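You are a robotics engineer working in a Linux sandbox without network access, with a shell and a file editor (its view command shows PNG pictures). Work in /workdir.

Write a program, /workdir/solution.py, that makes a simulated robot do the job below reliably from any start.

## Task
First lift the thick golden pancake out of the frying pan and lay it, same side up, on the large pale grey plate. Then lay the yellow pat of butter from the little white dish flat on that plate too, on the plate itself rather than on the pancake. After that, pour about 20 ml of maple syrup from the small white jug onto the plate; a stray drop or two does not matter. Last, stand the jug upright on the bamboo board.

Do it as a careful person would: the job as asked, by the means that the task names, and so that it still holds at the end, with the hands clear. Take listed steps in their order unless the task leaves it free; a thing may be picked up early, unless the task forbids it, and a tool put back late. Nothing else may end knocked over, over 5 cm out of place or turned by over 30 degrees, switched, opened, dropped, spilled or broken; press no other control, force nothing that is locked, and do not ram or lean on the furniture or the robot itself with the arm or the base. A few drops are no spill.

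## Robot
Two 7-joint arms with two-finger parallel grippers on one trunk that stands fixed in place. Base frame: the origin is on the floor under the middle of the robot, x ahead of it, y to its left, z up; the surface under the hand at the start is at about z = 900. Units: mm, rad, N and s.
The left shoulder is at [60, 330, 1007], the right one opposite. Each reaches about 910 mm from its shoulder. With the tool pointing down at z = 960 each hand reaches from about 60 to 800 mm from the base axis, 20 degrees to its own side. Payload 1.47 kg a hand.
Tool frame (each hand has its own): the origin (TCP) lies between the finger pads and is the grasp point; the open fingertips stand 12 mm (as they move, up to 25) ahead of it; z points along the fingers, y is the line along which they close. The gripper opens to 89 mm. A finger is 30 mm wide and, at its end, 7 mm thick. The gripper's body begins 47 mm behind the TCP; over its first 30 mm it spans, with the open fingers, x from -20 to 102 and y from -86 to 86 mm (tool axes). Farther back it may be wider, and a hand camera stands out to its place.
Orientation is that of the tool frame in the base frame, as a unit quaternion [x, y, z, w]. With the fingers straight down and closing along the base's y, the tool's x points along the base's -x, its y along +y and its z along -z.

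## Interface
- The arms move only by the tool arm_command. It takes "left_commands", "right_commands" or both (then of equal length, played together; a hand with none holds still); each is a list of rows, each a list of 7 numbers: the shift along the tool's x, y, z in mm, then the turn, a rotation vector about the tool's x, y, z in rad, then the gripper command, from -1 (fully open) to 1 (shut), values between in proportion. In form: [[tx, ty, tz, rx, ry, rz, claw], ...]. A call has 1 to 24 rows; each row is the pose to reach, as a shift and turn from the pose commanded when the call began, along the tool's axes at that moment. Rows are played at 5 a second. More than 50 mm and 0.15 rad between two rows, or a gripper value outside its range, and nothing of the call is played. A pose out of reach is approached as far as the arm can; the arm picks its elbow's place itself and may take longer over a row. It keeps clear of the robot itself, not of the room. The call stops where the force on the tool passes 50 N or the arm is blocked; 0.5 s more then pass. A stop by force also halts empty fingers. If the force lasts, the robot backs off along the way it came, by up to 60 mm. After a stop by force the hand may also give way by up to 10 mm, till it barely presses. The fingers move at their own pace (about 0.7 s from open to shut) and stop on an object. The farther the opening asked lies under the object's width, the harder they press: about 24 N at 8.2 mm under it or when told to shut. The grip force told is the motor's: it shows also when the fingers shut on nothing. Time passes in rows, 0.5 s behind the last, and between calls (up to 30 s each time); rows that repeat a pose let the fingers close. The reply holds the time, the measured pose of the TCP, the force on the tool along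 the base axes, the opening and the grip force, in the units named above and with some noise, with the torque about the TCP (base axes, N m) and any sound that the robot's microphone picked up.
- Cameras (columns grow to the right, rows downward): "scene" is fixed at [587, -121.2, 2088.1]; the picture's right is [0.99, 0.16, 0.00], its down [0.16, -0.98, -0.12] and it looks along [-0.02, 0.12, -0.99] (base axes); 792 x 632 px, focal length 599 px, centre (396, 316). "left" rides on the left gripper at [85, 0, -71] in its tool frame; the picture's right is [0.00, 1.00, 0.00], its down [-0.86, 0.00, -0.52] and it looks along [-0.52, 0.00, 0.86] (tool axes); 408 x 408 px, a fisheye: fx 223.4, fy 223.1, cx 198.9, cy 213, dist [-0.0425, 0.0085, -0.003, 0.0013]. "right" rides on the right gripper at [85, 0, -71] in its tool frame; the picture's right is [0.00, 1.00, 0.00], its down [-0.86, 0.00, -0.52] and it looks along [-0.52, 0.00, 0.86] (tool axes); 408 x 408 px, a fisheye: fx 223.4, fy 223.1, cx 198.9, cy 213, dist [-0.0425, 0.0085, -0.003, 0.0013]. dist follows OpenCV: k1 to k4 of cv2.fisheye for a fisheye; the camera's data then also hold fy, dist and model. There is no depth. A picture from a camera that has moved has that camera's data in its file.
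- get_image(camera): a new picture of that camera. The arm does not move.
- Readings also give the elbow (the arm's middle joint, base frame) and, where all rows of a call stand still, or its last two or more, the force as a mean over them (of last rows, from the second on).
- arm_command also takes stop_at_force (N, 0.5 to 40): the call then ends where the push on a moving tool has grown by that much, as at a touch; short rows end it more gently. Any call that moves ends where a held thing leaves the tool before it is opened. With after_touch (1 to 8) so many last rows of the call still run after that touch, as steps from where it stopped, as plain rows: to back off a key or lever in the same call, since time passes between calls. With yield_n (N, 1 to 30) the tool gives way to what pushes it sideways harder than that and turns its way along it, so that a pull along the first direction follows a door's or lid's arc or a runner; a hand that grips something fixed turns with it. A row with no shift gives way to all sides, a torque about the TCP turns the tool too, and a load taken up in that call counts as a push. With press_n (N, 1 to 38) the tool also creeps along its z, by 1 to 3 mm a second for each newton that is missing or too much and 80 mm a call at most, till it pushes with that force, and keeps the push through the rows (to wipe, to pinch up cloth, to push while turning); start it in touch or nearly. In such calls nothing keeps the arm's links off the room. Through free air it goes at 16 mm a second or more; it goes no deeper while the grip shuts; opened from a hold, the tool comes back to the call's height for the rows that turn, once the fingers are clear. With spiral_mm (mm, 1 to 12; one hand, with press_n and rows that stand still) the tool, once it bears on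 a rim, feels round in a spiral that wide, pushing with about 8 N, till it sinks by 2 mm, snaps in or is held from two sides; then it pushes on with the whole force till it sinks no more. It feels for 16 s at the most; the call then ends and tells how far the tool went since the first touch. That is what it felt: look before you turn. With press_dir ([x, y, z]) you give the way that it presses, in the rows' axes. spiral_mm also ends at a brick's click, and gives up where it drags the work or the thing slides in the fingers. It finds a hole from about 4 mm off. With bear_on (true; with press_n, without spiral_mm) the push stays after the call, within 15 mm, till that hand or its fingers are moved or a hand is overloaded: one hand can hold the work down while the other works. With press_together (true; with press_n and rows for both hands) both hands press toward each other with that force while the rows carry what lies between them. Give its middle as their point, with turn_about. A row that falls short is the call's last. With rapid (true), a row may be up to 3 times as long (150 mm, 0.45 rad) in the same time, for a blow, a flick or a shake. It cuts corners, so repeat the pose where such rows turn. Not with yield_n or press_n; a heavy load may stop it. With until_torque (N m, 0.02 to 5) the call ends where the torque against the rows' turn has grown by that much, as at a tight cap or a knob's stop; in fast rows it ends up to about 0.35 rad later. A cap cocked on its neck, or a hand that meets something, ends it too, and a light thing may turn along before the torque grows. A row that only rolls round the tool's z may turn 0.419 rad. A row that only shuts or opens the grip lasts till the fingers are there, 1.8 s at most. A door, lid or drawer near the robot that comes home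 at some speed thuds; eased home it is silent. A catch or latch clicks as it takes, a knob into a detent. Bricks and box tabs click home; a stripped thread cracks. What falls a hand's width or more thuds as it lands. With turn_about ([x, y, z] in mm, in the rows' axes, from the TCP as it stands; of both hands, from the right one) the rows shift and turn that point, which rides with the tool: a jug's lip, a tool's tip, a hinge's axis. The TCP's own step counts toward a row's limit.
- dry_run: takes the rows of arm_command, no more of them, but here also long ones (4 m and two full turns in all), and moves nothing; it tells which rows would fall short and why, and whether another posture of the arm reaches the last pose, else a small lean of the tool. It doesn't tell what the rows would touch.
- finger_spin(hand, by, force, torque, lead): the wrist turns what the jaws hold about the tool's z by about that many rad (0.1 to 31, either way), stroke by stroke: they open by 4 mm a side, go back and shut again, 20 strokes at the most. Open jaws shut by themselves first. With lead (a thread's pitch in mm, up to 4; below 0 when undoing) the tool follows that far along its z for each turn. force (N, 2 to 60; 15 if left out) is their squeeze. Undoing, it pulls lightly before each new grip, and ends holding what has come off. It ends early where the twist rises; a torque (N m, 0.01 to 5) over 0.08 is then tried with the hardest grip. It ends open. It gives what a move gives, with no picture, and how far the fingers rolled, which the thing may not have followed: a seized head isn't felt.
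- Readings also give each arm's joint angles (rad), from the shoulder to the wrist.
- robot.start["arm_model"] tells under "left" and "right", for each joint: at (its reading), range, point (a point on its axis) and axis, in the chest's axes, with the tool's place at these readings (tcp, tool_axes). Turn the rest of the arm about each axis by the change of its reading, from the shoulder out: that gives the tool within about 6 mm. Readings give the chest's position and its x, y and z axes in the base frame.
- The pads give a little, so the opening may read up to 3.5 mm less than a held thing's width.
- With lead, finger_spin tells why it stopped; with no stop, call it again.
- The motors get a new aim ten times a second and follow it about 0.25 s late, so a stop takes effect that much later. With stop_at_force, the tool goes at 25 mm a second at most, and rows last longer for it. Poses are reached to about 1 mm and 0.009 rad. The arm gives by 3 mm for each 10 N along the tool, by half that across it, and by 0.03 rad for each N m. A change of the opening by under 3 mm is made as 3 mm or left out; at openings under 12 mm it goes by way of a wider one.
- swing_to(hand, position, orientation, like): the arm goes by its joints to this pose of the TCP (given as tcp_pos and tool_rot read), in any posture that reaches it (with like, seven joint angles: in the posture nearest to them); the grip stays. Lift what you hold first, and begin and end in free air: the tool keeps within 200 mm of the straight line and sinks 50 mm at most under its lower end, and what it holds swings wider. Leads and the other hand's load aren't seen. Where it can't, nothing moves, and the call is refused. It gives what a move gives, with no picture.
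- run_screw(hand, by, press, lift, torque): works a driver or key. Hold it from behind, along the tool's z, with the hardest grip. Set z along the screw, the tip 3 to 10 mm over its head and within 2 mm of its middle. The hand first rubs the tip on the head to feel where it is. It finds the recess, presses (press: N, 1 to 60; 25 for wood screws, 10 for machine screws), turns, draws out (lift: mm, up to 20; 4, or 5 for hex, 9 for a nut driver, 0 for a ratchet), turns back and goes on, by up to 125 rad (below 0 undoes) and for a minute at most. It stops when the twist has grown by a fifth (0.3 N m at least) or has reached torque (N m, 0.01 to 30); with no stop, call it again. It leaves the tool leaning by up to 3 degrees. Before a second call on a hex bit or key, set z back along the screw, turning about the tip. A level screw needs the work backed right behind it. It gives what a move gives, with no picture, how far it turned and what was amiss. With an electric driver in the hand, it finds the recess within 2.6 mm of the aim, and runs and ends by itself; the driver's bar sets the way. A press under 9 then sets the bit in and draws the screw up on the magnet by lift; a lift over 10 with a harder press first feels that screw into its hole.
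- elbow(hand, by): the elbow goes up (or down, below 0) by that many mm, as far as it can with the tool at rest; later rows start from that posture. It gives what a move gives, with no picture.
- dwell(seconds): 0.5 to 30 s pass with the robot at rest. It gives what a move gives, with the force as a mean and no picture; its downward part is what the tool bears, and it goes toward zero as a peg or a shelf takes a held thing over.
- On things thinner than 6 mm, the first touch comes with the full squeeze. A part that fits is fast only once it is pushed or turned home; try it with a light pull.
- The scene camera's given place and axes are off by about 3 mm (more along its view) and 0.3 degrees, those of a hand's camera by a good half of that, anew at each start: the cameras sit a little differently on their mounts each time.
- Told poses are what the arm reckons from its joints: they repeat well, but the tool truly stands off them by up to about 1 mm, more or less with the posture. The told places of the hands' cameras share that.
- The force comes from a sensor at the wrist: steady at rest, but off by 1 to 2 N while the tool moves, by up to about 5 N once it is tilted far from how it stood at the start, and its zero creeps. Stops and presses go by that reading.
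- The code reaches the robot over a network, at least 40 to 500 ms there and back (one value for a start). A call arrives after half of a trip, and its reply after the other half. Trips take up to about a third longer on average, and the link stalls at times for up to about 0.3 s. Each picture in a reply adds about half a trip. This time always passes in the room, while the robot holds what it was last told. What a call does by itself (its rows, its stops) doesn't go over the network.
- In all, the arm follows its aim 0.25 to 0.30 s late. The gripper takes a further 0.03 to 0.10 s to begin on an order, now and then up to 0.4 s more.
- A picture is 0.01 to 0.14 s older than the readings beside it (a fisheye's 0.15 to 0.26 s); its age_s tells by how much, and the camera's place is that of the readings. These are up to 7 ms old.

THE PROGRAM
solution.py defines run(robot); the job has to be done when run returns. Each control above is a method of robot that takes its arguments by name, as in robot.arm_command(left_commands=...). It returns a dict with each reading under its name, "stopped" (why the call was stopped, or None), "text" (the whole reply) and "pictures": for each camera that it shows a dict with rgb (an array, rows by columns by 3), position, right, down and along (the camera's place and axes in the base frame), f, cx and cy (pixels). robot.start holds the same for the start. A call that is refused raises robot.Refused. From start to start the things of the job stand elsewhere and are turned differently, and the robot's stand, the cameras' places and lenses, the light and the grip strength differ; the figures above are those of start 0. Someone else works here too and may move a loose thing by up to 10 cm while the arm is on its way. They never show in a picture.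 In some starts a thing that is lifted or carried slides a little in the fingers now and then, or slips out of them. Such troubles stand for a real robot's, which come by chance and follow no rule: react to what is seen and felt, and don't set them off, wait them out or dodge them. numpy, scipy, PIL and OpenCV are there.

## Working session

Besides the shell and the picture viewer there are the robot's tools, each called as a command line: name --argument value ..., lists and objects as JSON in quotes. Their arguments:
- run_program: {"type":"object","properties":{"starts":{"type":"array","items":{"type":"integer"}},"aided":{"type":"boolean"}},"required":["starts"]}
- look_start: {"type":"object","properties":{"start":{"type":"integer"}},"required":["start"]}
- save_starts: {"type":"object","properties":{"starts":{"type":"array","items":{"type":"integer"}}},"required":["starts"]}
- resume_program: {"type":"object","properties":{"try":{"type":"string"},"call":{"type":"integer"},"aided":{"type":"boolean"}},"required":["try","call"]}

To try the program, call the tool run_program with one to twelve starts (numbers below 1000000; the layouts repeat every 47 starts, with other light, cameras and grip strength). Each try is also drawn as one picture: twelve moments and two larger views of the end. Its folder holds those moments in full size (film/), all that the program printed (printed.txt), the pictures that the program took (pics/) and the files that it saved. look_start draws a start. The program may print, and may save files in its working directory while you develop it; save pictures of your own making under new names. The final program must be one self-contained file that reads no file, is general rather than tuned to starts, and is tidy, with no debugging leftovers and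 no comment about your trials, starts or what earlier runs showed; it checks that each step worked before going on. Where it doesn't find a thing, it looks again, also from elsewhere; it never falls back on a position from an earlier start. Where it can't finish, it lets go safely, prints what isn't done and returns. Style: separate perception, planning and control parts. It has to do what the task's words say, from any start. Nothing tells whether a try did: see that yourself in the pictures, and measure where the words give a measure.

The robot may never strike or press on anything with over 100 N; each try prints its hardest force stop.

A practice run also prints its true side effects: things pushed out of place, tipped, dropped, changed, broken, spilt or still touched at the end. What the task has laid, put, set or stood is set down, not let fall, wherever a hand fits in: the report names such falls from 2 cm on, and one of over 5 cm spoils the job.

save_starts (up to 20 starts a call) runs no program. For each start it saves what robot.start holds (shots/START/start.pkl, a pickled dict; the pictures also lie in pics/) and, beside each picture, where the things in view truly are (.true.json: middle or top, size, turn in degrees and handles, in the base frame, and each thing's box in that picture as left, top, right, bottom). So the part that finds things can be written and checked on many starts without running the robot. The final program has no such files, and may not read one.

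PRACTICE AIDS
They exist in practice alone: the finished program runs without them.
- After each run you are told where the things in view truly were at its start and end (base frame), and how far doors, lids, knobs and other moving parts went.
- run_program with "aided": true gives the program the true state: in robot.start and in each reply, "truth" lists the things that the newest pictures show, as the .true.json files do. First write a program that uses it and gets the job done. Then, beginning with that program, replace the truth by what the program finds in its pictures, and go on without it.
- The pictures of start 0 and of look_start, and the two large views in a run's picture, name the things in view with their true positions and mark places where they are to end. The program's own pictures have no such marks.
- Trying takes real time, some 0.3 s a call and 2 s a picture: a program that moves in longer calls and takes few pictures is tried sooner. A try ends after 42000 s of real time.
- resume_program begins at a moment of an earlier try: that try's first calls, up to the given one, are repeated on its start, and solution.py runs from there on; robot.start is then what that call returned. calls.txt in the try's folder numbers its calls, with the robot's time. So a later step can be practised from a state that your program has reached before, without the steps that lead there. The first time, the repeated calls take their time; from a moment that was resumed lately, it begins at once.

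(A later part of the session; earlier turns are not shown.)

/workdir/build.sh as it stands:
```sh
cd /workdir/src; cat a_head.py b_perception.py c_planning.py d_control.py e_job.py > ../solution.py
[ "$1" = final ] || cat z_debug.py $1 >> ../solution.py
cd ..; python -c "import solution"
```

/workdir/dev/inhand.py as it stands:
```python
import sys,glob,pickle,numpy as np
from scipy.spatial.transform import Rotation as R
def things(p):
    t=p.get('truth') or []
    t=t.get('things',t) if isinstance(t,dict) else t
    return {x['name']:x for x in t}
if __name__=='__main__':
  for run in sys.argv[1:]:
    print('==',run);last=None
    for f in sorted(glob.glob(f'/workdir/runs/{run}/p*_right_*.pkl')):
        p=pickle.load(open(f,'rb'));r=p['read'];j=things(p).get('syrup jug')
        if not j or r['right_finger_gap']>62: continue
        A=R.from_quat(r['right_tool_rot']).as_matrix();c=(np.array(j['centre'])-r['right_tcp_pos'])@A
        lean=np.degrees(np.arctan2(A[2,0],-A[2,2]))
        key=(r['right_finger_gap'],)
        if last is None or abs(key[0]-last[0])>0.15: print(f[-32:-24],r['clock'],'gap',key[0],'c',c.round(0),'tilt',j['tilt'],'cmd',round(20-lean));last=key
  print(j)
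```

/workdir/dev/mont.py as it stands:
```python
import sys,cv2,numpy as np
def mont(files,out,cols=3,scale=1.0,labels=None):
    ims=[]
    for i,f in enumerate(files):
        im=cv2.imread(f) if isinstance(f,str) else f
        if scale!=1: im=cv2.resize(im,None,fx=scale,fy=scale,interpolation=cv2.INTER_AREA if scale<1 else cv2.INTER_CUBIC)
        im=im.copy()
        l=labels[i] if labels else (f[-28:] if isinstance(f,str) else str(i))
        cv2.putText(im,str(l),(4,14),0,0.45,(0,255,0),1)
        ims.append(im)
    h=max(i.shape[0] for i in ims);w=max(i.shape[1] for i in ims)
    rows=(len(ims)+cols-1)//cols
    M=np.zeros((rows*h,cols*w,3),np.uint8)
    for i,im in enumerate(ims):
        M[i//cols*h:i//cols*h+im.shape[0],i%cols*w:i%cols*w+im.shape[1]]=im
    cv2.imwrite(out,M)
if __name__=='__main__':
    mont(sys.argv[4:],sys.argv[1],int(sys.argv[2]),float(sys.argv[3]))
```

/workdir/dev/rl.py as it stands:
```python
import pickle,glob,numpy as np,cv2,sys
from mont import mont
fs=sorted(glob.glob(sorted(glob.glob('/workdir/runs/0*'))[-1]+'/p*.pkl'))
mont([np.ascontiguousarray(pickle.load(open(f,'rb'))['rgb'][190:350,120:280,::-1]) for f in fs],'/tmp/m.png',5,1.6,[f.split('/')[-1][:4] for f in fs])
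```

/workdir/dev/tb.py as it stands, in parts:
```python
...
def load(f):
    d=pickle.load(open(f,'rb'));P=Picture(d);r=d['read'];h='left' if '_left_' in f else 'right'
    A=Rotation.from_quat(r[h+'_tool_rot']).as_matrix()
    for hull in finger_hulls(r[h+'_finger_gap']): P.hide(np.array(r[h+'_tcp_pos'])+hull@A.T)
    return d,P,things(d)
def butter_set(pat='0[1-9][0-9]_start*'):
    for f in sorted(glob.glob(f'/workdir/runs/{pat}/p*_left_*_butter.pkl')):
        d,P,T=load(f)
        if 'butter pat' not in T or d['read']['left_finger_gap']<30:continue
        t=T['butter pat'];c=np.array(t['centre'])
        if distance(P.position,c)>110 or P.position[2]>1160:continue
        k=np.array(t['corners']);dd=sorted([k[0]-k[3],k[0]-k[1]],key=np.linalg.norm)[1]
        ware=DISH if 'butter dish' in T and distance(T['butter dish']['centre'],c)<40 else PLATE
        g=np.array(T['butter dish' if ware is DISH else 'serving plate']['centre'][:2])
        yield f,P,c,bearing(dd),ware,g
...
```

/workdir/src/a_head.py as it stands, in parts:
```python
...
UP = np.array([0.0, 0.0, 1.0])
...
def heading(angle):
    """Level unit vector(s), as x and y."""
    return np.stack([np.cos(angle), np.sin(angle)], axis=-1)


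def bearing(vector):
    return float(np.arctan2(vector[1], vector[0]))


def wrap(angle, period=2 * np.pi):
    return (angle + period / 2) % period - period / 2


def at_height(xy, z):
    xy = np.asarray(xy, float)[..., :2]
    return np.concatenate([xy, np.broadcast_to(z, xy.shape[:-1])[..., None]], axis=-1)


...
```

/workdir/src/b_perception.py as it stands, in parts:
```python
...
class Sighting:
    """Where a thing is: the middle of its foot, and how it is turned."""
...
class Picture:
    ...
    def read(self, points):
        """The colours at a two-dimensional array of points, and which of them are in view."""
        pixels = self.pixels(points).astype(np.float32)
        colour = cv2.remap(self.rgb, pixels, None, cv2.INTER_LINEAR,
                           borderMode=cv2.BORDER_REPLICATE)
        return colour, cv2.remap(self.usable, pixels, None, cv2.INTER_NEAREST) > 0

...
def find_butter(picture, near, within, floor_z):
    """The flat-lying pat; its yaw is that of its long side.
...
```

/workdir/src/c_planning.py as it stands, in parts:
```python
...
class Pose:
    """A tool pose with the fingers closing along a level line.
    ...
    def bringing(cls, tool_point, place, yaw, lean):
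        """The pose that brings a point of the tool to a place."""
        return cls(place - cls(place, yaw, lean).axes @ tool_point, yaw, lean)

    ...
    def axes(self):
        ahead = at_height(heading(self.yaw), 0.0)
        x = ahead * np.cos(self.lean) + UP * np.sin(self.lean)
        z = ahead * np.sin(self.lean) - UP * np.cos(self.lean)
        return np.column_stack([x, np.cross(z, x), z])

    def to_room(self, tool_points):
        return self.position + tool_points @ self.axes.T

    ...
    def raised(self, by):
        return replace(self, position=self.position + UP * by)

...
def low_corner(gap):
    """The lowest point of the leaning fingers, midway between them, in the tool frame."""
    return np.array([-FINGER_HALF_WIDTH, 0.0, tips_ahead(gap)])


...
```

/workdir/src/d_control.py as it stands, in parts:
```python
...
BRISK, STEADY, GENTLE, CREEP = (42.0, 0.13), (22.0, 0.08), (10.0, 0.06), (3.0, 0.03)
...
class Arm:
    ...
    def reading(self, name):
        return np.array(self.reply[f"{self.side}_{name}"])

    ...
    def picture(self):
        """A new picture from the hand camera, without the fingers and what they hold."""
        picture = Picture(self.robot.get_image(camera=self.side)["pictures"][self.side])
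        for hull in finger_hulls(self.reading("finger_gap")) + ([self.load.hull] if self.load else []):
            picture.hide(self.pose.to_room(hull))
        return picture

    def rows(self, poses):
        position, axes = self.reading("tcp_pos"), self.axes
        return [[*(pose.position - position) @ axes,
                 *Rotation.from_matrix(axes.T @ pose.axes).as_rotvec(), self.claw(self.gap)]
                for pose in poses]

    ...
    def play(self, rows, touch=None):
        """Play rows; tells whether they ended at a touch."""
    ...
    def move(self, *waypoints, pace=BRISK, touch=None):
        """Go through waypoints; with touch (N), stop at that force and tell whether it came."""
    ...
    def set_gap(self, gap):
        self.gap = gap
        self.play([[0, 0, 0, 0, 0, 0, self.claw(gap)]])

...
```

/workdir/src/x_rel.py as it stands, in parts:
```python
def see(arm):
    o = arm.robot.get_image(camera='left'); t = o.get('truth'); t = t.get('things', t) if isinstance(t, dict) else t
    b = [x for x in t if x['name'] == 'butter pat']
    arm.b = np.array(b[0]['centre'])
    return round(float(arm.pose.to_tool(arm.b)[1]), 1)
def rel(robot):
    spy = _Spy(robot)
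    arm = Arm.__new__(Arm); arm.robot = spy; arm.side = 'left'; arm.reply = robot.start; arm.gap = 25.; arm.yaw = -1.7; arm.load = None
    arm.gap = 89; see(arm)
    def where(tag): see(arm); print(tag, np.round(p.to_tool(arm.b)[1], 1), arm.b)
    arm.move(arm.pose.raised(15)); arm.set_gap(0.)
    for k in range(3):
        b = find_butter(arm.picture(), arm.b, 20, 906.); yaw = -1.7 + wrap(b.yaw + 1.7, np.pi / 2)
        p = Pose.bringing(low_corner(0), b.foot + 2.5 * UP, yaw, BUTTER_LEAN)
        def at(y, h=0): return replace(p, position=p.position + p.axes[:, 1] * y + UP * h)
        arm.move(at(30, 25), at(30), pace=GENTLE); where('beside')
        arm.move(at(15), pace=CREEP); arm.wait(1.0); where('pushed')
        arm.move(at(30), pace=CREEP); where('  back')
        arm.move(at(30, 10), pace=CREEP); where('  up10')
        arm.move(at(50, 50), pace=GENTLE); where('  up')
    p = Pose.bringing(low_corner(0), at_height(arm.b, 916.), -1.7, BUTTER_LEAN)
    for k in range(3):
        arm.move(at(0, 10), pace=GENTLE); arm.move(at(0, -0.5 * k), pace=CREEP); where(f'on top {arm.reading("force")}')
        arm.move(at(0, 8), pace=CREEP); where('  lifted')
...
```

resume_program --try "022_start3" --call 49 --aided true

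```text
start 3: the program crashed; ended at 77 s after 4 calls; force stops 0; side effects: none; picture: runs/032_start3/film.png
truly, at the start (base frame, mm): golden pancake middle [749.0, 359.0, 960.0]; serving plate middle [390.0, 150.0, 912.0], turned -90.0 degrees; butter pat middle [370.0, 350.0, 914.0]; syrup jug middle [356.0, -111.0, 940.0], turned -16.0 degrees; bamboo board top [662.0, -160.0, 918.0], turned -90.0 degrees; butter dish middle [370.0, 350.0, 910.0], turned -90.0 degrees; oven temperature dial middle [237.0, 315.0, 806.0], turned to 0.0 degrees (shut 0.0, open 260.0); front right knob middle [577.0, 365.0, 916.0], turned to 0.0 degrees (shut 0.0, open 160.0); back right knob middle [577.0, 445.0, 916.0], turned to 0.0 degrees (shut 0.0, open 160.0)
truly, at the end (base frame, mm): golden pancake middle [433.0, 166.0, 922.0]; serving plate middle [390.0, 150.0, 912.0], turned -90.0 degrees; butter pat middle [373.0, 181.0, 912.0]; syrup jug middle [356.0, -111.0, 940.0], turned -16.0 degrees; bamboo board top [662.0, -160.0, 918.0], turned -90.0 degrees; butter dish middle [370.0, 350.0, 910.0], turned -90.0 degrees; front right knob middle [577.0, 365.0, 916.0], turned to 0.0 degrees (shut 0.0, open 160.0); back right knob middle [577.0, 445.0, 916.0], turned to 0.0 degrees (shut 0.0, open 160.0); small dark pancake middle [592.0, -528.0, 929.0]; back left knob middle [577.0, 525.0, 916.0], turned to 0.0 degrees (shut 0.0, open 160.0)
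truly, parts that move: oven temperature dial turns from 0 (shut) to 260 (open) degrees: 0 at the start, 0 to 0 on the way, 0 at the end; front right knob turns from 0 (shut) to 160 (open) degrees: 0 at the start, 0 to 0 on the way, 0 at the end; back right knob turns from 0 (shut) to 160 (open) degrees: 0 at the start, 0 to 0 on the way, 0 at the end; back left knob turns from 0 (shut) to 160 (open) degrees: 0 at the start, 0 to 0 on the way, 0 at the end
Traceback (most recent call last):
  File "solution.py", line 1263, in run
    def run(robot): rel(robot)
                    ~~~^^^^^^^
  File "solution.py", line 1251, in rel
    b = find_butter(arm.picture(), arm.b, 20, 906.); yaw = -1.7 + wrap(b.yaw + 1.7, np.pi / 2)
                                                                       ^^^^^
AttributeError: 'NoneType' object has no attribute 'yaw'
```

```bash
cd /workdir && python - <<'E'
s=open('src/x_rel.py').read()
s=s.replace("b = find_butter(arm.picture(), arm.b, 20, 906.); yaw = -1.7 + wrap(b.yaw + 1.7, np.pi / 2)","b = Sighting(arm.b[:2], 906.); yaw = np.radians(-44)")
s=s.replace("p.axes[:, 1] * y","-p.axes[:, 1] * y").replace("arm.move(at(15)","arm.move(at(13)").replace("at(30","at(27")
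open('src/x_rel.py','w').write(s)
E
bash build.sh x_rel.py
```

```text
(no output)
```

resume_program --try "022_start3" --call 49 --aided true

```text
start 3: the program ran to its end; ended at 137 s after 51 calls; force stops 0; side effects: none; picture: runs/033_start3/film.png
truly, at the start (base frame, mm): golden pancake middle [749.0, 359.0, 960.0]; serving plate middle [390.0, 150.0, 912.0], turned -90.0 degrees; butter pat middle [370.0, 350.0, 914.0]; syrup jug middle [356.0, -111.0, 940.0], turned -16.0 degrees; bamboo board top [662.0, -160.0, 918.0], turned -90.0 degrees; butter dish middle [370.0, 350.0, 910.0], turned -90.0 degrees; oven temperature dial middle [237.0, 315.0, 806.0], turned to 0.0 degrees (shut 0.0, open 260.0); front right knob middle [577.0, 365.0, 916.0], turned to 0.0 degrees (shut 0.0, open 160.0); back right knob middle [577.0, 445.0, 916.0], turned to 0.0 degrees (shut 0.0, open 160.0)
truly, at the end (base frame, mm): golden pancake middle [437.0, 164.0, 922.0]; serving plate middle [390.0, 150.0, 912.0], turned -90.0 degrees; butter pat middle [363.0, 171.0, 912.0]; syrup jug middle [356.0, -111.0, 940.0], turned -16.0 degrees; bamboo board top [662.0, -160.0, 918.0], turned -90.0 degrees; butter dish middle [370.0, 350.0, 910.0], turned -90.0 degrees; front right knob middle [577.0, 365.0, 916.0], turned to 0.0 degrees (shut 0.0, open 160.0); back right knob middle [577.0, 445.0, 916.0], turned to 0.0 degrees (shut 0.0, open 160.0); small dark pancake middle [592.0, -528.0, 929.0]; back left knob middle [577.0, 525.0, 916.0], turned to 0.0 degrees (shut 0.0, open 160.0)
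truly, parts that move: oven temperature dial turns from 0 (shut) to 260 (open) degrees: 0 at the start, 0 to 0 on the way, 0 at the end; front right knob turns from 0 (shut) to 160 (open) degrees: 0 at the start, 0 to 0 on the way, 0 at the end; back right knob turns from 0 (shut) to 160 (open) degrees: 0 at the start, 0 to 0 on the way, 0 at the end; back left knob turns from 0 (shut) to 160 (open) degrees: 0 at the start, 0 to 0 on the way, 0 at the end; front left knob turns from 0 (shut) to 160 (open) degrees: 0 at the start, 0 to 0 on the way, 0 at the end
beside -0.0 [373. 181. 912.]
pushed 4.2 [370. 178. 912.]
  back 4.2 [370. 178. 912.]
  up10 4.2 [370. 178. 912.]
  up 4.2 [370. 178. 912.]
beside -0.0 [370. 178. 912.]
pushed 5.0 [367. 174. 912.]
  back 5.0 [367. 174. 912.]
  up10 5.0 [367. 174. 912.]
  up 5.0 [367. 174. 912.]
beside -0.0 [367. 174. 912.]
pushed 4.9 [363. 171. 912.]
  back 4.9 [363. 171. 912.]
  up10 4.9 [363. 171. 912.]
  up 4.9 [363. 171. 912.]
on top [ 0.  -0.3  1.4] 0.0 [363. 171. 912.]
  lifted 0.0 [363. 171. 912.]
on top [-0.3 -0.4  2.6] 0.0 [363. 171. 912.]
  lifted 0.0 [363. 171. 912.]
on top [-0.5  0.   2.8] 0.0 [363. 171. 912.]
  lifted 0.0 [363. 171. 912.]
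```

```bash
cd /workdir && python - <<'E'
s=open('src/x_rel0.txt').read()
open('src/x_rel.py','w').write(s+'''    p0 = arm.pose; p = replace(p0, position=p0.position + [-5, -55, 0])
    arm.move(p0.raised(5), p.raised(5), p, pace=GENTLE)
    c = arm.claw; ahead = at_height(heading(p.yaw), 0.)
    def at(x=0, y=0, h=0, t=0): return Pose(p.position + ahead * x + p.axes[:, 1] * y + UP * h, p.yaw + t, p.lean)
    def st(): y = see(arm); return f'{y:.0f}/{arm.b[2] - 912:.0f}'
    def pull(): arm.set_gap(60)
    def shake_y(): arm.play(arm.rows([at(y=y, h=8) for y in (-5, 5, -5, 5, -5, 5, 0)]))
    def shake_x(): arm.play(arm.rows([at(x=x, h=8) for x in (-15, 15, -15, 15, -15, 15, 0)]))
    def twist(): arm.play(arm.rows([at(t=t, h=8) for t in (.14, .28, .42, .56, .42, .28, .14, 0, -.14, -.28, -.42, -.56, -.42, -.28, -.14, 0)]))
    for f in (pull, shake_y, shake_x, twist):
        out = []
        for k in range(4):
            arm.set_gap(28.6); arm.set_gap(25.4); arm.set_gap(34 if f is pull else 42); arm.move(at(h=8), pace=CREEP)
            a = st(); f(); out.append(a + '>' + st())
            arm.set_gap(50); d = (arm.b - p.to_room(low_corner(25))) @ ahead; p = at(x=d); arm.move(at(h=8), p, pace=GENTLE)
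        print(f.__name__, *out)
def run(robot): rel(robot)
''')
E
bash build.sh x_rel.py
```

```text
(no output)
```

resume_program --try "022_start3" --call 46 --aided true

```text
start 3: the program ran to its end; ended at 247 s after 145 calls; force stops 0; side effects: none; picture: runs/034_start3/film.png
truly, at the start (base frame, mm): golden pancake middle [749.0, 359.0, 960.0]; serving plate middle [390.0, 150.0, 912.0], turned -90.0 degrees; butter pat middle [370.0, 350.0, 914.0]; syrup jug middle [356.0, -111.0, 940.0], turned -16.0 degrees; bamboo board top [662.0, -160.0, 918.0], turned -90.0 degrees; butter dish middle [370.0, 350.0, 910.0], turned -90.0 degrees; oven temperature dial middle [237.0, 315.0, 806.0], turned to 0.0 degrees (shut 0.0, open 260.0); front right knob middle [577.0, 365.0, 916.0], turned to 0.0 degrees (shut 0.0, open 160.0); back right knob middle [577.0, 445.0, 916.0], turned to 0.0 degrees (shut 0.0, open 160.0)
truly, at the end (base frame, mm): golden pancake middle [433.0, 166.0, 922.0]; serving plate middle [390.0, 150.0, 912.0], turned -90.0 degrees; butter pat middle [343.0, 135.0, 912.0]; syrup jug middle [356.0, -111.0, 940.0], turned -16.0 degrees; bamboo board top [662.0, -160.0, 918.0], turned -90.0 degrees; butter dish middle [370.0, 350.0, 910.0], turned -90.0 degrees; front right knob middle [577.0, 365.0, 916.0], turned to 0.0 degrees (shut 0.0, open 160.0); back right knob middle [577.0, 445.0, 916.0], turned to 0.0 degrees (shut 0.0, open 160.0); small dark pancake middle [592.0, -528.0, 929.0]; bamboo board middle [662.0, -160.0, 909.0], turned -90.0 degrees
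truly, parts that move: oven temperature dial turns from 0 (shut) to 260 (open) degrees: 0 at the start, 0 to 0 on the way, 0 at the end; front right knob turns from 0 (shut) to 160 (open) degrees: 0 at the start, 0 to 0 on the way, 0 at the end; back right knob turns from 0 (shut) to 160 (open) degrees: 0 at the start, 0 to 0 on the way, 0 at the end; back left knob turns from 0 (shut) to 160 (open) degrees: 0 at the start, 0 to 0 on the way, 0 at the end
pull 5/0>4/0 -0/0>-0/0 -1/0>-1/0 -0/0>-0/0
shake_y -0/0>-0/0 -0/0>-0/0 0/0>1/0 -0/0>-1/0
shake_x -1/0>-0/0 -0/0>-0/0 -2/0>-2/0 -0/0>-1/0
twist 4/0>3/0 -0/0>-0/0 -0/0>-1/0 -0/0>-0/0
```

```bash
cd /workdir && sed -n 1,40p runs/034_start3/log.txt | sed -E 's/pancake=[^ ]* //; s/plate=[^ ]* //; s/ jug=.*//' | cut -c1-90; cd dev; sed -i 's/^mont/fs=fs[:10]\nmont/' rl.py; python rl.py
```

```text
1 71.9 rel l 343 141 938 Fz 0.1 gap 25.2 1.0 
2 72.9 set_gap<rel l 343 140 938 Fz 0.0 gap 28.0 0.1 
3 73.9 set_gap<rel l 343 140 938 Fz 0.2 gap 25.6 0.3 
4 75.1 set_gap<rel l 343 140 938 Fz -0.1 gap 34.4 0.1 
5 76.5 rel l 344 140 946 Fz -0.1 gap 34.4 0.0 
6 PIC 0 left pat=338,136,912
7 78.3 set_gap<pull l 343 140 946 Fz -0.1 gap 60.3 0.0 
8 PIC 1 left pat=338,136,912
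9 80.0 set_gap<rel l 343 140 946 Fz -0.2 gap 50.4 0.2 
10 81.2 rel l 344 140 938 Fz -0.1 gap 50.4 0.0 
11 82.5 set_gap<rel l 344 140 938 Fz 0.1 gap 28.4 0.1 
12 84.0 set_gap<rel l 344 140 938 Fz 0.3 gap 25.6 0.7 
13 85.2 set_gap<rel l 344 140 937 Fz 0.1 gap 33.6 0.0 
14 86.6 rel l 343 139 947 Fz -0.1 gap 33.6 0.1 
15 PIC 2 left pat=343,135,912
16 88.2 set_gap<pull l 343 139 946 Fz -0.1 gap 59.6 0.1 
17 PIC 3 left pat=343,135,912
18 89.8 set_gap<rel l 343 139 946 Fz -0.2 gap 49.6 0.1 
19 91.1 rel l 344 140 938 Fz 0.2 gap 49.6 0.0 
20 92.3 set_gap<rel l 344 140 938 Fz 0.1 gap 28.4 0.1 
21 93.8 set_gap<rel l 344 140 938 Fz 0.3 gap 25.6 0.7 
22 95.0 set_gap<rel l 344 140 938 Fz 0.2 gap 33.6 0.0 
23 96.4 rel l 343 139 946 Fz -0.2 gap 33.6 0.0 
24 PIC 4 left pat=343,135,912
25 98.3 set_gap<pull l 343 139 946 Fz -0.6 gap 59.6 0.0 
26 PIC 5 left pat=343,135,912
27 99.8 set_gap<rel l 343 139 946 Fz -0.4 gap 49.6 0.1 
28 101.1 rel l 344 140 938 Fz -0.2 gap 49.6 0.1 
29 102.2 set_gap<rel l 343 139 938 Fz -0.2 gap 28.8 0.1 
30 103.3 set_gap<rel l 343 139 938 Fz 0.1 gap 26.0 0.1 
31 104.5 set_gap<rel l 343 139 938 Fz -0.1 gap 34.0 0.0 
32 105.8 rel l 343 140 946 Fz 0.2 gap 34.0 0.1 
33 PIC 6 left pat=343,135,912
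34 107.7 set_gap<pull l 344 140 946 Fz 0.1 gap 60.1 0.2 
35 PIC 7 left pat=343,135,912
36 109.3 set_gap<rel l 344 140 946 Fz 0.2 gap 50.0 0.1 
37 110.5 rel l 343 139 937 Fz 0.0 gap 50.0 0.1 
38 111.8 set_gap<rel l 343 140 937 Fz -0.1 gap 28.8 0.1 
39 113.3 set_gap<rel l 343 140 938 Fz 0.0 gap 25.2 1.1 
40 114.5 set_gap<rel l 343 140 938 Fz -0.1 gap 42.4 0.0 
```

View /tmp/m.png

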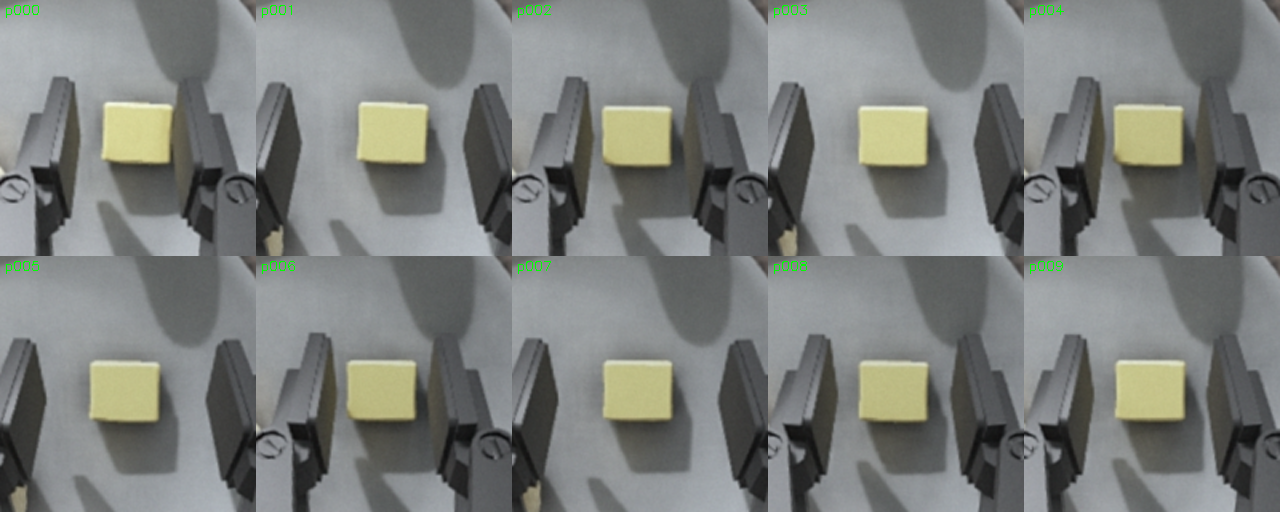

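```bash
cd /workdir && python - <<'E'
s=open('src/x_rel.py').read()
s=s.replace("arm.set_gap(28.6); arm.set_gap(25.4); arm.set_gap(34 if f is pull else 42); arm.move(at(h=8), pace=CREEP)\n            a = st()","arm.set_gap(25); arm.set_gap(34 if f is pull else 42); a = st() + '>'; arm.move(at(h=8), pace=CREEP)\n            a += st()")
s=s.replace("arm.set_gap(50); d = (arm.b - p.to_room(low_corner(25))) @ ahead; p = at(x=d); arm.move(at(h=8), p, pace=GENTLE)","arm.set_gap(50); d = (arm.b - p.to_room(low_corner(25))) @ ahead; p = at(x=d + (-3, -1.5, 1.5, 3)[k]); arm.move(at(h=8), p, pace=GENTLE); arm.set_gap(42)")
open('src/x_rel.py','w').write(s)
E
bash build.sh x_rel.py; tail -9 src/x_rel.py
```

```text
    def twist(): arm.play(arm.rows([at(t=t, h=8) for t in (.14, .28, .42, .56, .42, .28, .14, 0, -.14, -.28, -.42, -.56, -.42, -.28, -.14, 0)]))
    for f in (pull, shake_y, shake_x, twist):
        out = []
        for k in range(4):
            arm.set_gap(25); arm.set_gap(34 if f is pull else 42); a = st() + '>'; arm.move(at(h=8), pace=CREEP)
            a += st(); f(); out.append(a + '>' + st())
            arm.set_gap(50); d = (arm.b - p.to_room(low_corner(25))) @ ahead; p = at(x=d + (-3, -1.5, 1.5, 3)[k]); arm.move(at(h=8), p, pace=GENTLE); arm.set_gap(42)
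        print(f.__name__, *out)
def run(robot): rel(robot)
```

resume_program --try "022_start3" --call 46 --aided true

```text
start 3: the program ran to its end; ended at 251 s after 161 calls; force stops 0; side effects: butter is still touched; picture: runs/035_start3/film.png
truly, at the start (base frame, mm): golden pancake middle [749.0, 359.0, 960.0]; serving plate middle [390.0, 150.0, 912.0], turned -90.0 degrees; butter pat middle [370.0, 350.0, 914.0]; syrup jug middle [356.0, -111.0, 940.0], turned -16.0 degrees; bamboo board top [662.0, -160.0, 918.0], turned -90.0 degrees; butter dish middle [370.0, 350.0, 910.0], turned -90.0 degrees; oven temperature dial middle [237.0, 315.0, 806.0], turned to 0.0 degrees (shut 0.0, open 260.0); front right knob middle [577.0, 365.0, 916.0], turned to 0.0 degrees (shut 0.0, open 160.0); back right knob middle [577.0, 445.0, 916.0], turned to 0.0 degrees (shut 0.0, open 160.0)
truly, at the end (base frame, mm): golden pancake middle [433.0, 166.0, 922.0]; serving plate middle [390.0, 150.0, 912.0], turned -90.0 degrees; butter pat middle [353.0, 139.0, 913.0]; syrup jug middle [356.0, -111.0, 940.0], turned -16.0 degrees; bamboo board top [662.0, -160.0, 918.0], turned -90.0 degrees; butter dish middle [370.0, 350.0, 910.0], turned -90.0 degrees; front right knob middle [577.0, 365.0, 916.0], turned to 0.0 degrees (shut 0.0, open 160.0); back right knob middle [577.0, 445.0, 916.0], turned to 0.0 degrees (shut 0.0, open 160.0); small dark pancake middle [592.0, -528.0, 929.0]; bamboo board middle [662.0, -160.0, 909.0], turned -90.0 degrees; back left knob middle [577.0, 525.0, 916.0], turned to 0.0 degrees (shut 0.0, open 160.0)
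truly, parts that move: oven temperature dial turns from 0 (shut) to 260 (open) degrees: 0 at the start, 0 to 0 on the way, 0 at the end; front right knob turns from 0 (shut) to 160 (open) degrees: 0 at the start, 0 to 0 on the way, 0 at the end; back right knob turns from 0 (shut) to 160 (open) degrees: 0 at the start, 0 to 0 on the way, 0 at the end; back left knob turns from 0 (shut) to 160 (open) degrees: 0 at the start, 0 to 0 on the way, 0 at the end
pull -4/0>-4/3>-18/4 -5/0>-5/3>-18/4 -4/0>-4/3>-18/4 -5/0>-5/3>-19/4
shake_y -9/0>-9/4>-9/3 -7/0>-8/3>-9/3 -8/0>-10/3>-9/3 -8/0>-9/4>-9/4
shake_x -8/0>-8/4>-6/0 0/0>0/0>-0/0 -0/0>-0/0>-0/0 -8/1>-7/1>-7/1
twist -1/1>-1/1>-1/1 -0/1>-0/1>0/1 -0/1>-0/1>1/1 -9/1>-10/4>-9/5
```

```bash
cd /workdir && python - <<'E'
s=open('src/x_rel.py').read()
i=s.index("    def pull()")
open('src/x_rel.py','w').write(s[:i]+'''    def light():
        arm.set_gap(28.6); arm.set_gap(25.4); arm.set_gap(42)
    def shake(): arm.play(arm.rows([at(x=x, h=6) for x in (0, -15, 15, -15, 15, -15, 15, 0)]))
    def shake0(): arm.play(arm.rows([at(x=x, h=0) for x in (-15, 15, -15, 15, -15, 15, 0)]))
    def rock():
        arm.set_gap(28.6); arm.set_gap(25.4); c = p.to_room(low_corner(25))
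        arm.move(*[Pose.bringing(low_corner(25), c, p.yaw, l) for l in (.5, .35, .5, .7, .9, 1.05, .9, .7)]); arm.set_gap(42)
    R = {}
    for k in range(5):
        for f in (light, shake, shake0):
            for n in range(3):
                arm.set_gap(25); arm.set_gap(42)
                if abs(see(arm)) > 6: break
            else:
                R.setdefault('nostick', []).append(k); continue
            f(); arm.move(at(h=8), pace=CREEP); R.setdefault(f.__name__, []).append(st())
            d = (arm.b - p.to_room(low_corner(25))) @ ahead; p = at(x=d); arm.set_gap(48); arm.move(at(h=8), p, pace=GENTLE); arm.set_gap(42)
    for k, v in R.items(): print(k, *v)
def run(robot): rel(robot)
''')
E
bash build.sh x_rel.py
```

```text
(no output)
```

resume_program --try "022_start3" --call 46 --aided true

```text
start 3: the program ran to its end; ended at 217 s after 140 calls; force stops 0; side effects: none; picture: runs/036_start3/film.png
truly, at the start (base frame, mm): golden pancake middle [749.0, 359.0, 960.0]; serving plate middle [390.0, 150.0, 912.0], turned -90.0 degrees; butter pat middle [370.0, 350.0, 914.0]; syrup jug middle [356.0, -111.0, 940.0], turned -16.0 degrees; bamboo board top [662.0, -160.0, 918.0], turned -90.0 degrees; butter dish middle [370.0, 350.0, 910.0], turned -90.0 degrees; oven temperature dial middle [237.0, 315.0, 806.0], turned to 0.0 degrees (shut 0.0, open 260.0); front right knob middle [577.0, 365.0, 916.0], turned to 0.0 degrees (shut 0.0, open 160.0); back right knob middle [577.0, 445.0, 916.0], turned to 0.0 degrees (shut 0.0, open 160.0)
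truly, at the end (base frame, mm): golden pancake middle [433.0, 166.0, 922.0]; serving plate middle [390.0, 150.0, 912.0], turned -90.0 degrees; butter pat middle [345.0, 147.0, 912.0]; syrup jug middle [356.0, -111.0, 940.0], turned -16.0 degrees; bamboo board top [662.0, -160.0, 918.0], turned -90.0 degrees; butter dish middle [370.0, 350.0, 910.0], turned -90.0 degrees; front right knob middle [577.0, 365.0, 916.0], turned to 0.0 degrees (shut 0.0, open 160.0); back right knob middle [577.0, 445.0, 916.0], turned to 0.0 degrees (shut 0.0, open 160.0); small dark pancake middle [592.0, -528.0, 929.0]; back left knob middle [577.0, 525.0, 916.0], turned to 0.0 degrees (shut 0.0, open 160.0); bamboo board middle [662.0, -160.0, 909.0], turned -90.0 degrees
truly, parts that move: oven temperature dial turns from 0 (shut) to 260 (open) degrees: 0 at the start, 0 to 0 on the way, 0 at the end; front right knob turns from 0 (shut) to 160 (open) degrees: 0 at the start, 0 to 0 on the way, 0 at the end; back right knob turns from 0 (shut) to 160 (open) degrees: 0 at the start, 0 to 0 on the way, 0 at the end; back left knob turns from 0 (shut) to 160 (open) degrees: 0 at the start, 0 to 0 on the way, 0 at the end
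light -9/3 -9/5
shake -9/4 -9/5
shake0 -5/3 -9/0
nostick 2 2 2 3 3 3 4 4 4
```

```bash
cd /workdir/dev && python - <<'E'
from tb import *
for run in ('026','027','028','029','034','035','036'):
  out=[]
  for f in sorted(glob.glob(f'/workdir/runs/{run}_start3/p*.pkl')):
    d,P,T=load(f);c=np.array(T['butter pat']['centre']);r=d['read']
    A=Rotation.from_quat(r['left_tool_rot']).as_matrix();k=np.array(r['left_tcp_pos'])+A@low_corner(25)
    if (k[2]>912 and run!='034') or not 33<r['left_finger_gap']<45:continue
    b=find_butter(P,c[:2],15,906.)
    if b is None:continue
    ah=A[:2,0]/np.linalg.norm(A[:2,0]);y=(c-k)@A[:,1]
    s=f"{'S' if abs(y)>(r['left_finger_gap']-26)/2-2 else 'f'}({(k[:2]-b.xy)@ah:.0f},{k[2]-906-8*(run=='034'):.0f},{np.degrees(wrap(b.yaw-bearing(ah),np.pi/2)):.0f})".replace('-0','0')
    if out and out[-1][0]==s: out[-1][1]+=1
    else: out.append([s,1])
  print(run,*[s+(f'x{n}' if n>1 else '') for s,n in out])
E
```

```text
026 S(1,3,3) S(0,3,0) S(-1,3,10) S(-1,3,-2) f(-1,3,-1) f(-2,3,-12) f(-1,3,3) f(-1,3,0)x5 f(0,3,-3) f(0,3,-4) f(0,3,-5) f(0,3,-4) f(0,3,-5)x2
027 S(0,0,0) S(1,0,-1) f(1,0,9) f(1,0,7) f(1,0,10) S(3,1,-1) S(3,2,10) S(3,2,0) S(3,2,3) S(2,1,-1) S(1,2,10) S(2,1,1) S(0,3,10) S(0,3,11) S(1,3,3) S(0,3,10) S(1,3,4) S(1,3,10)
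028 S(-2,3,10) S(-2,3,5) S(-1,3,3) S(-1,3,-1)x2 S(-1,3,-4) S(0,3,10) S(-1,3,-3) S(0,4,2) S(-1,3,-3) f(-1,3,-11) f(0,3,-5) S(-1,3,-3) f(-2,3,-10) f(-2,3,-11)
029 S(1,3,10) S(0,3,2) S(0,3,3) S(-1,2,-3) S(-2,3,-3) f(-2,3,-7) f(-1,3,-3) f(0,3,-1)x5 f(-1,3,-1) f(0,3,-1) f(0,3,-4)
034 S(0,3,2) f(1,4,-1) f(1,3,0) f(1,3,-1) f(1,3,-2) f(1,3,-1)x5 f(1,3,1) f(1,3,-1)x3 f(1,3,0) f(1,4,-1) f(1,4,0) f(1,3,2) f(1,3,1) f(1,4,0) f(1,3,-3) f(1,3,-4) f(1,3,1) f(0,2,0) f(1,3,-1) f(-1,3,2) f(1,3,1) f(0,3,0)
035 S(0,3,1) S(-1,4,4) S(-2,4,10) S(-1,3,4)x2 S(-2,3,10) S(-1,3,4)x2 S(-1,3,3) f(-3,4,44) f(-2,3,-43) S(-1,3,-32) f(4,3,-43) f(-2,3,-45) f(-1,3,44) S(1,4,-40)
036 S(0,3,1) S(0,3,10) S(-1,3,3) S(4,3,38) S(2,3,-44) S(2,3,-42) f(-1,3,-23)x3 f(-2,3,-23) f(-1,3,-23)x3 f(-2,3,-23)x3 f(-1,3,-23) f(-2,3,-23) f(-1,3,-23)x2 f(-2,3,-23)x4 f(-1,3,-23) f(-2,3,-23) f(-1,3,-23)x4 f(-2,3,-23)x2 f(-1,3,-23)
```

```bash
cd /workdir && python - <<'E'
s=open('src/x_rel.py').read()
i=s.index("    def light()")
open('src/x_rel.py','w').write(s[:i]+'''    for k in range(10):
        if k: arm.set_gap(29); arm.set_gap(25)
        arm.set_gap(34); out = [st()]
        arm.move(at(h=15.5), pace=CREEP); out.append(st())
        arm.set_gap(15); out.append(st())
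        arm.move(at(h=7.8), pace=CREEP); out.append(st() + f" F{arm.reading('force')[2]}")
        arm.set_gap(21); arm.move(at(h=18), pace=CREEP); out.append(st())
        print(*out)
        arm.set_gap(42); b = find_butter(arm.picture(), arm.b, 20, 906.)
        p = Pose.bringing(low_corner(25), b.foot + 2.5 * UP, p.yaw + wrap(b.yaw - p.yaw, np.pi / 2), p.lean); ahead = at_height(heading(p.yaw), 0.)
        arm.move(at(h=15), p, pace=GENTLE)
def run(robot): rel(robot)
''')
E
bash build.sh x_rel.py
```

```text
(no output)
```

resume_program --try "022_start3" --call 46 --aided true

```text
start 3: the program ran to its end; ended at 234 s after 159 calls; force stops 0; side effects: plate is still touched; picture: runs/037_start3/film.png
truly, at the start (base frame, mm): golden pancake middle [749.0, 359.0, 960.0]; serving plate middle [390.0, 150.0, 912.0], turned -90.0 degrees; butter pat middle [370.0, 350.0, 914.0]; syrup jug middle [356.0, -111.0, 940.0], turned -16.0 degrees; bamboo board top [662.0, -160.0, 918.0], turned -90.0 degrees; butter dish middle [370.0, 350.0, 910.0], turned -90.0 degrees; oven temperature dial middle [237.0, 315.0, 806.0], turned to 0.0 degrees (shut 0.0, open 260.0); front right knob middle [577.0, 365.0, 916.0], turned to 0.0 degrees (shut 0.0, open 160.0); back right knob middle [577.0, 445.0, 916.0], turned to 0.0 degrees (shut 0.0, open 160.0)
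truly, at the end (base frame, mm): golden pancake middle [430.0, 167.0, 922.0]; serving plate middle [387.0, 150.0, 912.0], turned -90.0 degrees; butter pat middle [319.0, 140.0, 912.0]; syrup jug middle [356.0, -111.0, 940.0], turned -16.0 degrees; bamboo board top [662.0, -160.0, 918.0], turned -90.0 degrees; butter dish middle [370.0, 350.0, 910.0], turned -90.0 degrees; front right knob middle [577.0, 365.0, 916.0], turned to 0.0 degrees (shut 0.0, open 160.0); back right knob middle [577.0, 445.0, 916.0], turned to 0.0 degrees (shut 0.0, open 160.0); small dark pancake middle [592.0, -528.0, 929.0]
truly, parts that move: oven temperature dial turns from 0 (shut) to 260 (open) degrees: 0 at the start, 0 to 0 on the way, 0 at the end; front right knob turns from 0 (shut) to 160 (open) degrees: 0 at the start, 0 to 0 on the way, 0 at the end; back right knob turns from 0 (shut) to 160 (open) degrees: 0 at the start, 0 to 0 on the way, 0 at the end; back left knob turns from 0 (shut) to 160 (open) degrees: 0 at the start, 0 to 0 on the way, 0 at the end
-4/0 -3/0 -3/0 -3/0 F0.7 -7/0
0/0 1/0 0/0 0/0 F0.8 2/0
-0/0 -0/0 -0/0 0/0 F1.6 -0/0
5/0 4/0 4/0 4/0 F1.6 6/0
-1/0 -0/0 -0/0 -1/0 F1.9 -2/0
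4/0 4/0 4/0 4/0 F0.9 7/0
4/0 6/0 6/0 6/0 F1.7 7/0
4/0 4/0 5/0 4/0 F1.0 7/0
1/0 1/0 1/0 1/0 F0.5 2/0
2/0 1/0 0/0 1/0 F0.7 2/0
```

```bash
cd /workdir/dev && sed -i 's/^fs=fs\[:10\]/fs=fs[:12]+fs[-6:]/; s/,5,1.6,/,6,1.4,/' rl.py && python rl.py
```

```text
(no output)
```

View /tmp/m.png

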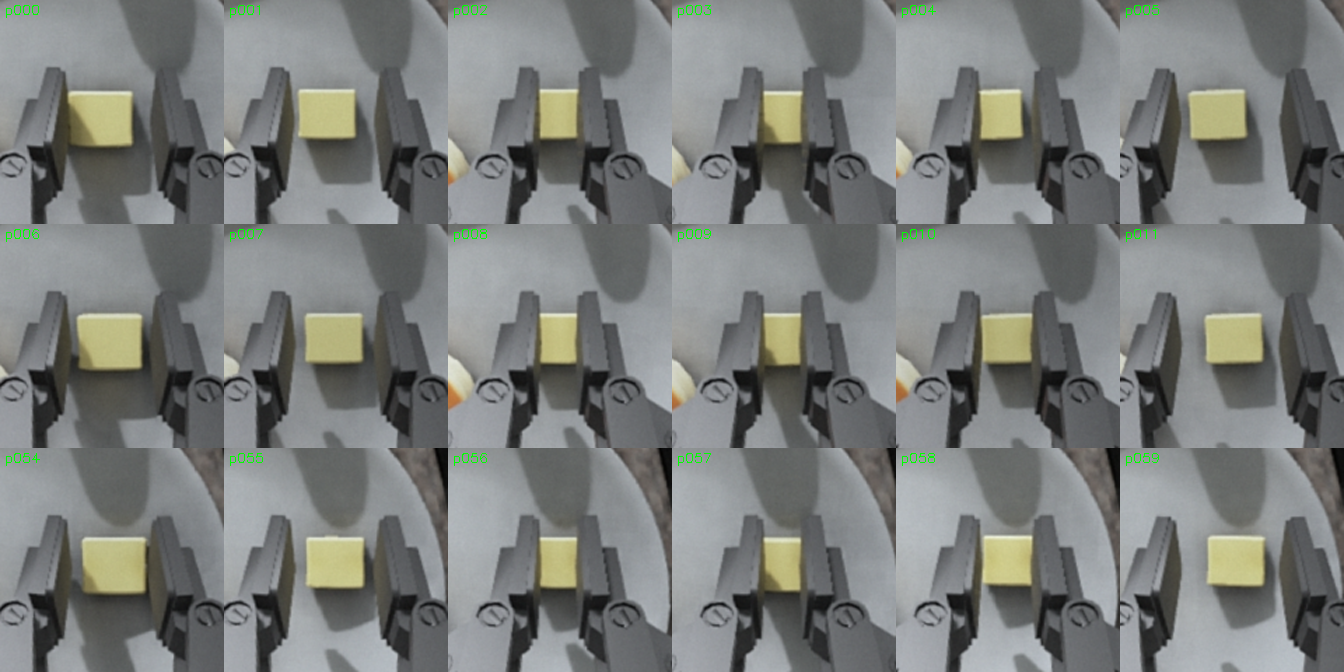

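```bash
cd /workdir && sed -i 's/if k: arm.set_gap(29); arm.set_gap(25)/arm.set_gap(42); arm.set_gap(25)/; s/arm.set_gap(34); out/arm.set_gap(38); out/' src/x_rel.py && bash build.sh x_rel.py
```

```text
(no output)
```

resume_program --try "022_start3" --call 46 --aided true

```text
start 3: the program ran to its end; ended at 237 s after 161 calls; force stops 0; side effects: none; picture: runs/038_start3/film.png
truly, at the start (base frame, mm): golden pancake middle [749.0, 359.0, 960.0]; serving plate middle [390.0, 150.0, 912.0], turned -90.0 degrees; butter pat middle [370.0, 350.0, 914.0]; syrup jug middle [356.0, -111.0, 940.0], turned -16.0 degrees; bamboo board top [662.0, -160.0, 918.0], turned -90.0 degrees; butter dish middle [370.0, 350.0, 910.0], turned -90.0 degrees; oven temperature dial middle [237.0, 315.0, 806.0], turned to 0.0 degrees (shut 0.0, open 260.0); front right knob middle [577.0, 365.0, 916.0], turned to 0.0 degrees (shut 0.0, open 160.0); back right knob middle [577.0, 445.0, 916.0], turned to 0.0 degrees (shut 0.0, open 160.0)
truly, at the end (base frame, mm): golden pancake middle [427.0, 166.0, 922.0]; serving plate middle [384.0, 150.0, 912.0], turned -91.0 degrees; butter pat middle [326.0, 140.0, 912.0]; syrup jug middle [356.0, -111.0, 940.0], turned -16.0 degrees; bamboo board top [662.0, -160.0, 918.0], turned -90.0 degrees; butter dish middle [370.0, 350.0, 910.0], turned -90.0 degrees; front right knob middle [577.0, 365.0, 916.0], turned to 0.0 degrees (shut 0.0, open 160.0); back right knob middle [577.0, 445.0, 916.0], turned to 0.0 degrees (shut 0.0, open 160.0); small dark pancake middle [592.0, -528.0, 929.0]
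truly, parts that move: oven temperature dial turns from 0 (shut) to 260 (open) degrees: 0 at the start, 0 to 0 on the way, 0 at the end; front right knob turns from 0 (shut) to 160 (open) degrees: 0 at the start, 0 to 0 on the way, 0 at the end; back right knob turns from 0 (shut) to 160 (open) degrees: 0 at the start, 0 to 0 on the way, 0 at the end; back left knob turns from 0 (shut) to 160 (open) degrees: 0 at the start, 0 to 0 on the way, 0 at the end
6/0 7/0 7/0 7/0 F1.4 10/0
5/0 5/0 5/0 6/0 F1.7 9/0
-1/0 -1/0 -2/0 -1/0 F1.2 -1/0
6/0 10/5 -3/4 -5/0 F1.8 -7/0
-1/0 -1/0 -1/0 -1/0 F1.6 -1/0
-1/0 -0/0 -0/0 -1/0 F0.7 -1/0
6/0 8/0 8/0 7/0 F0.8 10/0
5/0 7/0 7/0 8/0 F1.0 10/0
-7/3 -10/8 2/8 3/5 F1.7 -3/7
-13/7 -11/4 1/3 4/0 F1.9 5/0
```

```bash
cd /workdir/dev && python rl.py
```

```text
(no output)
```

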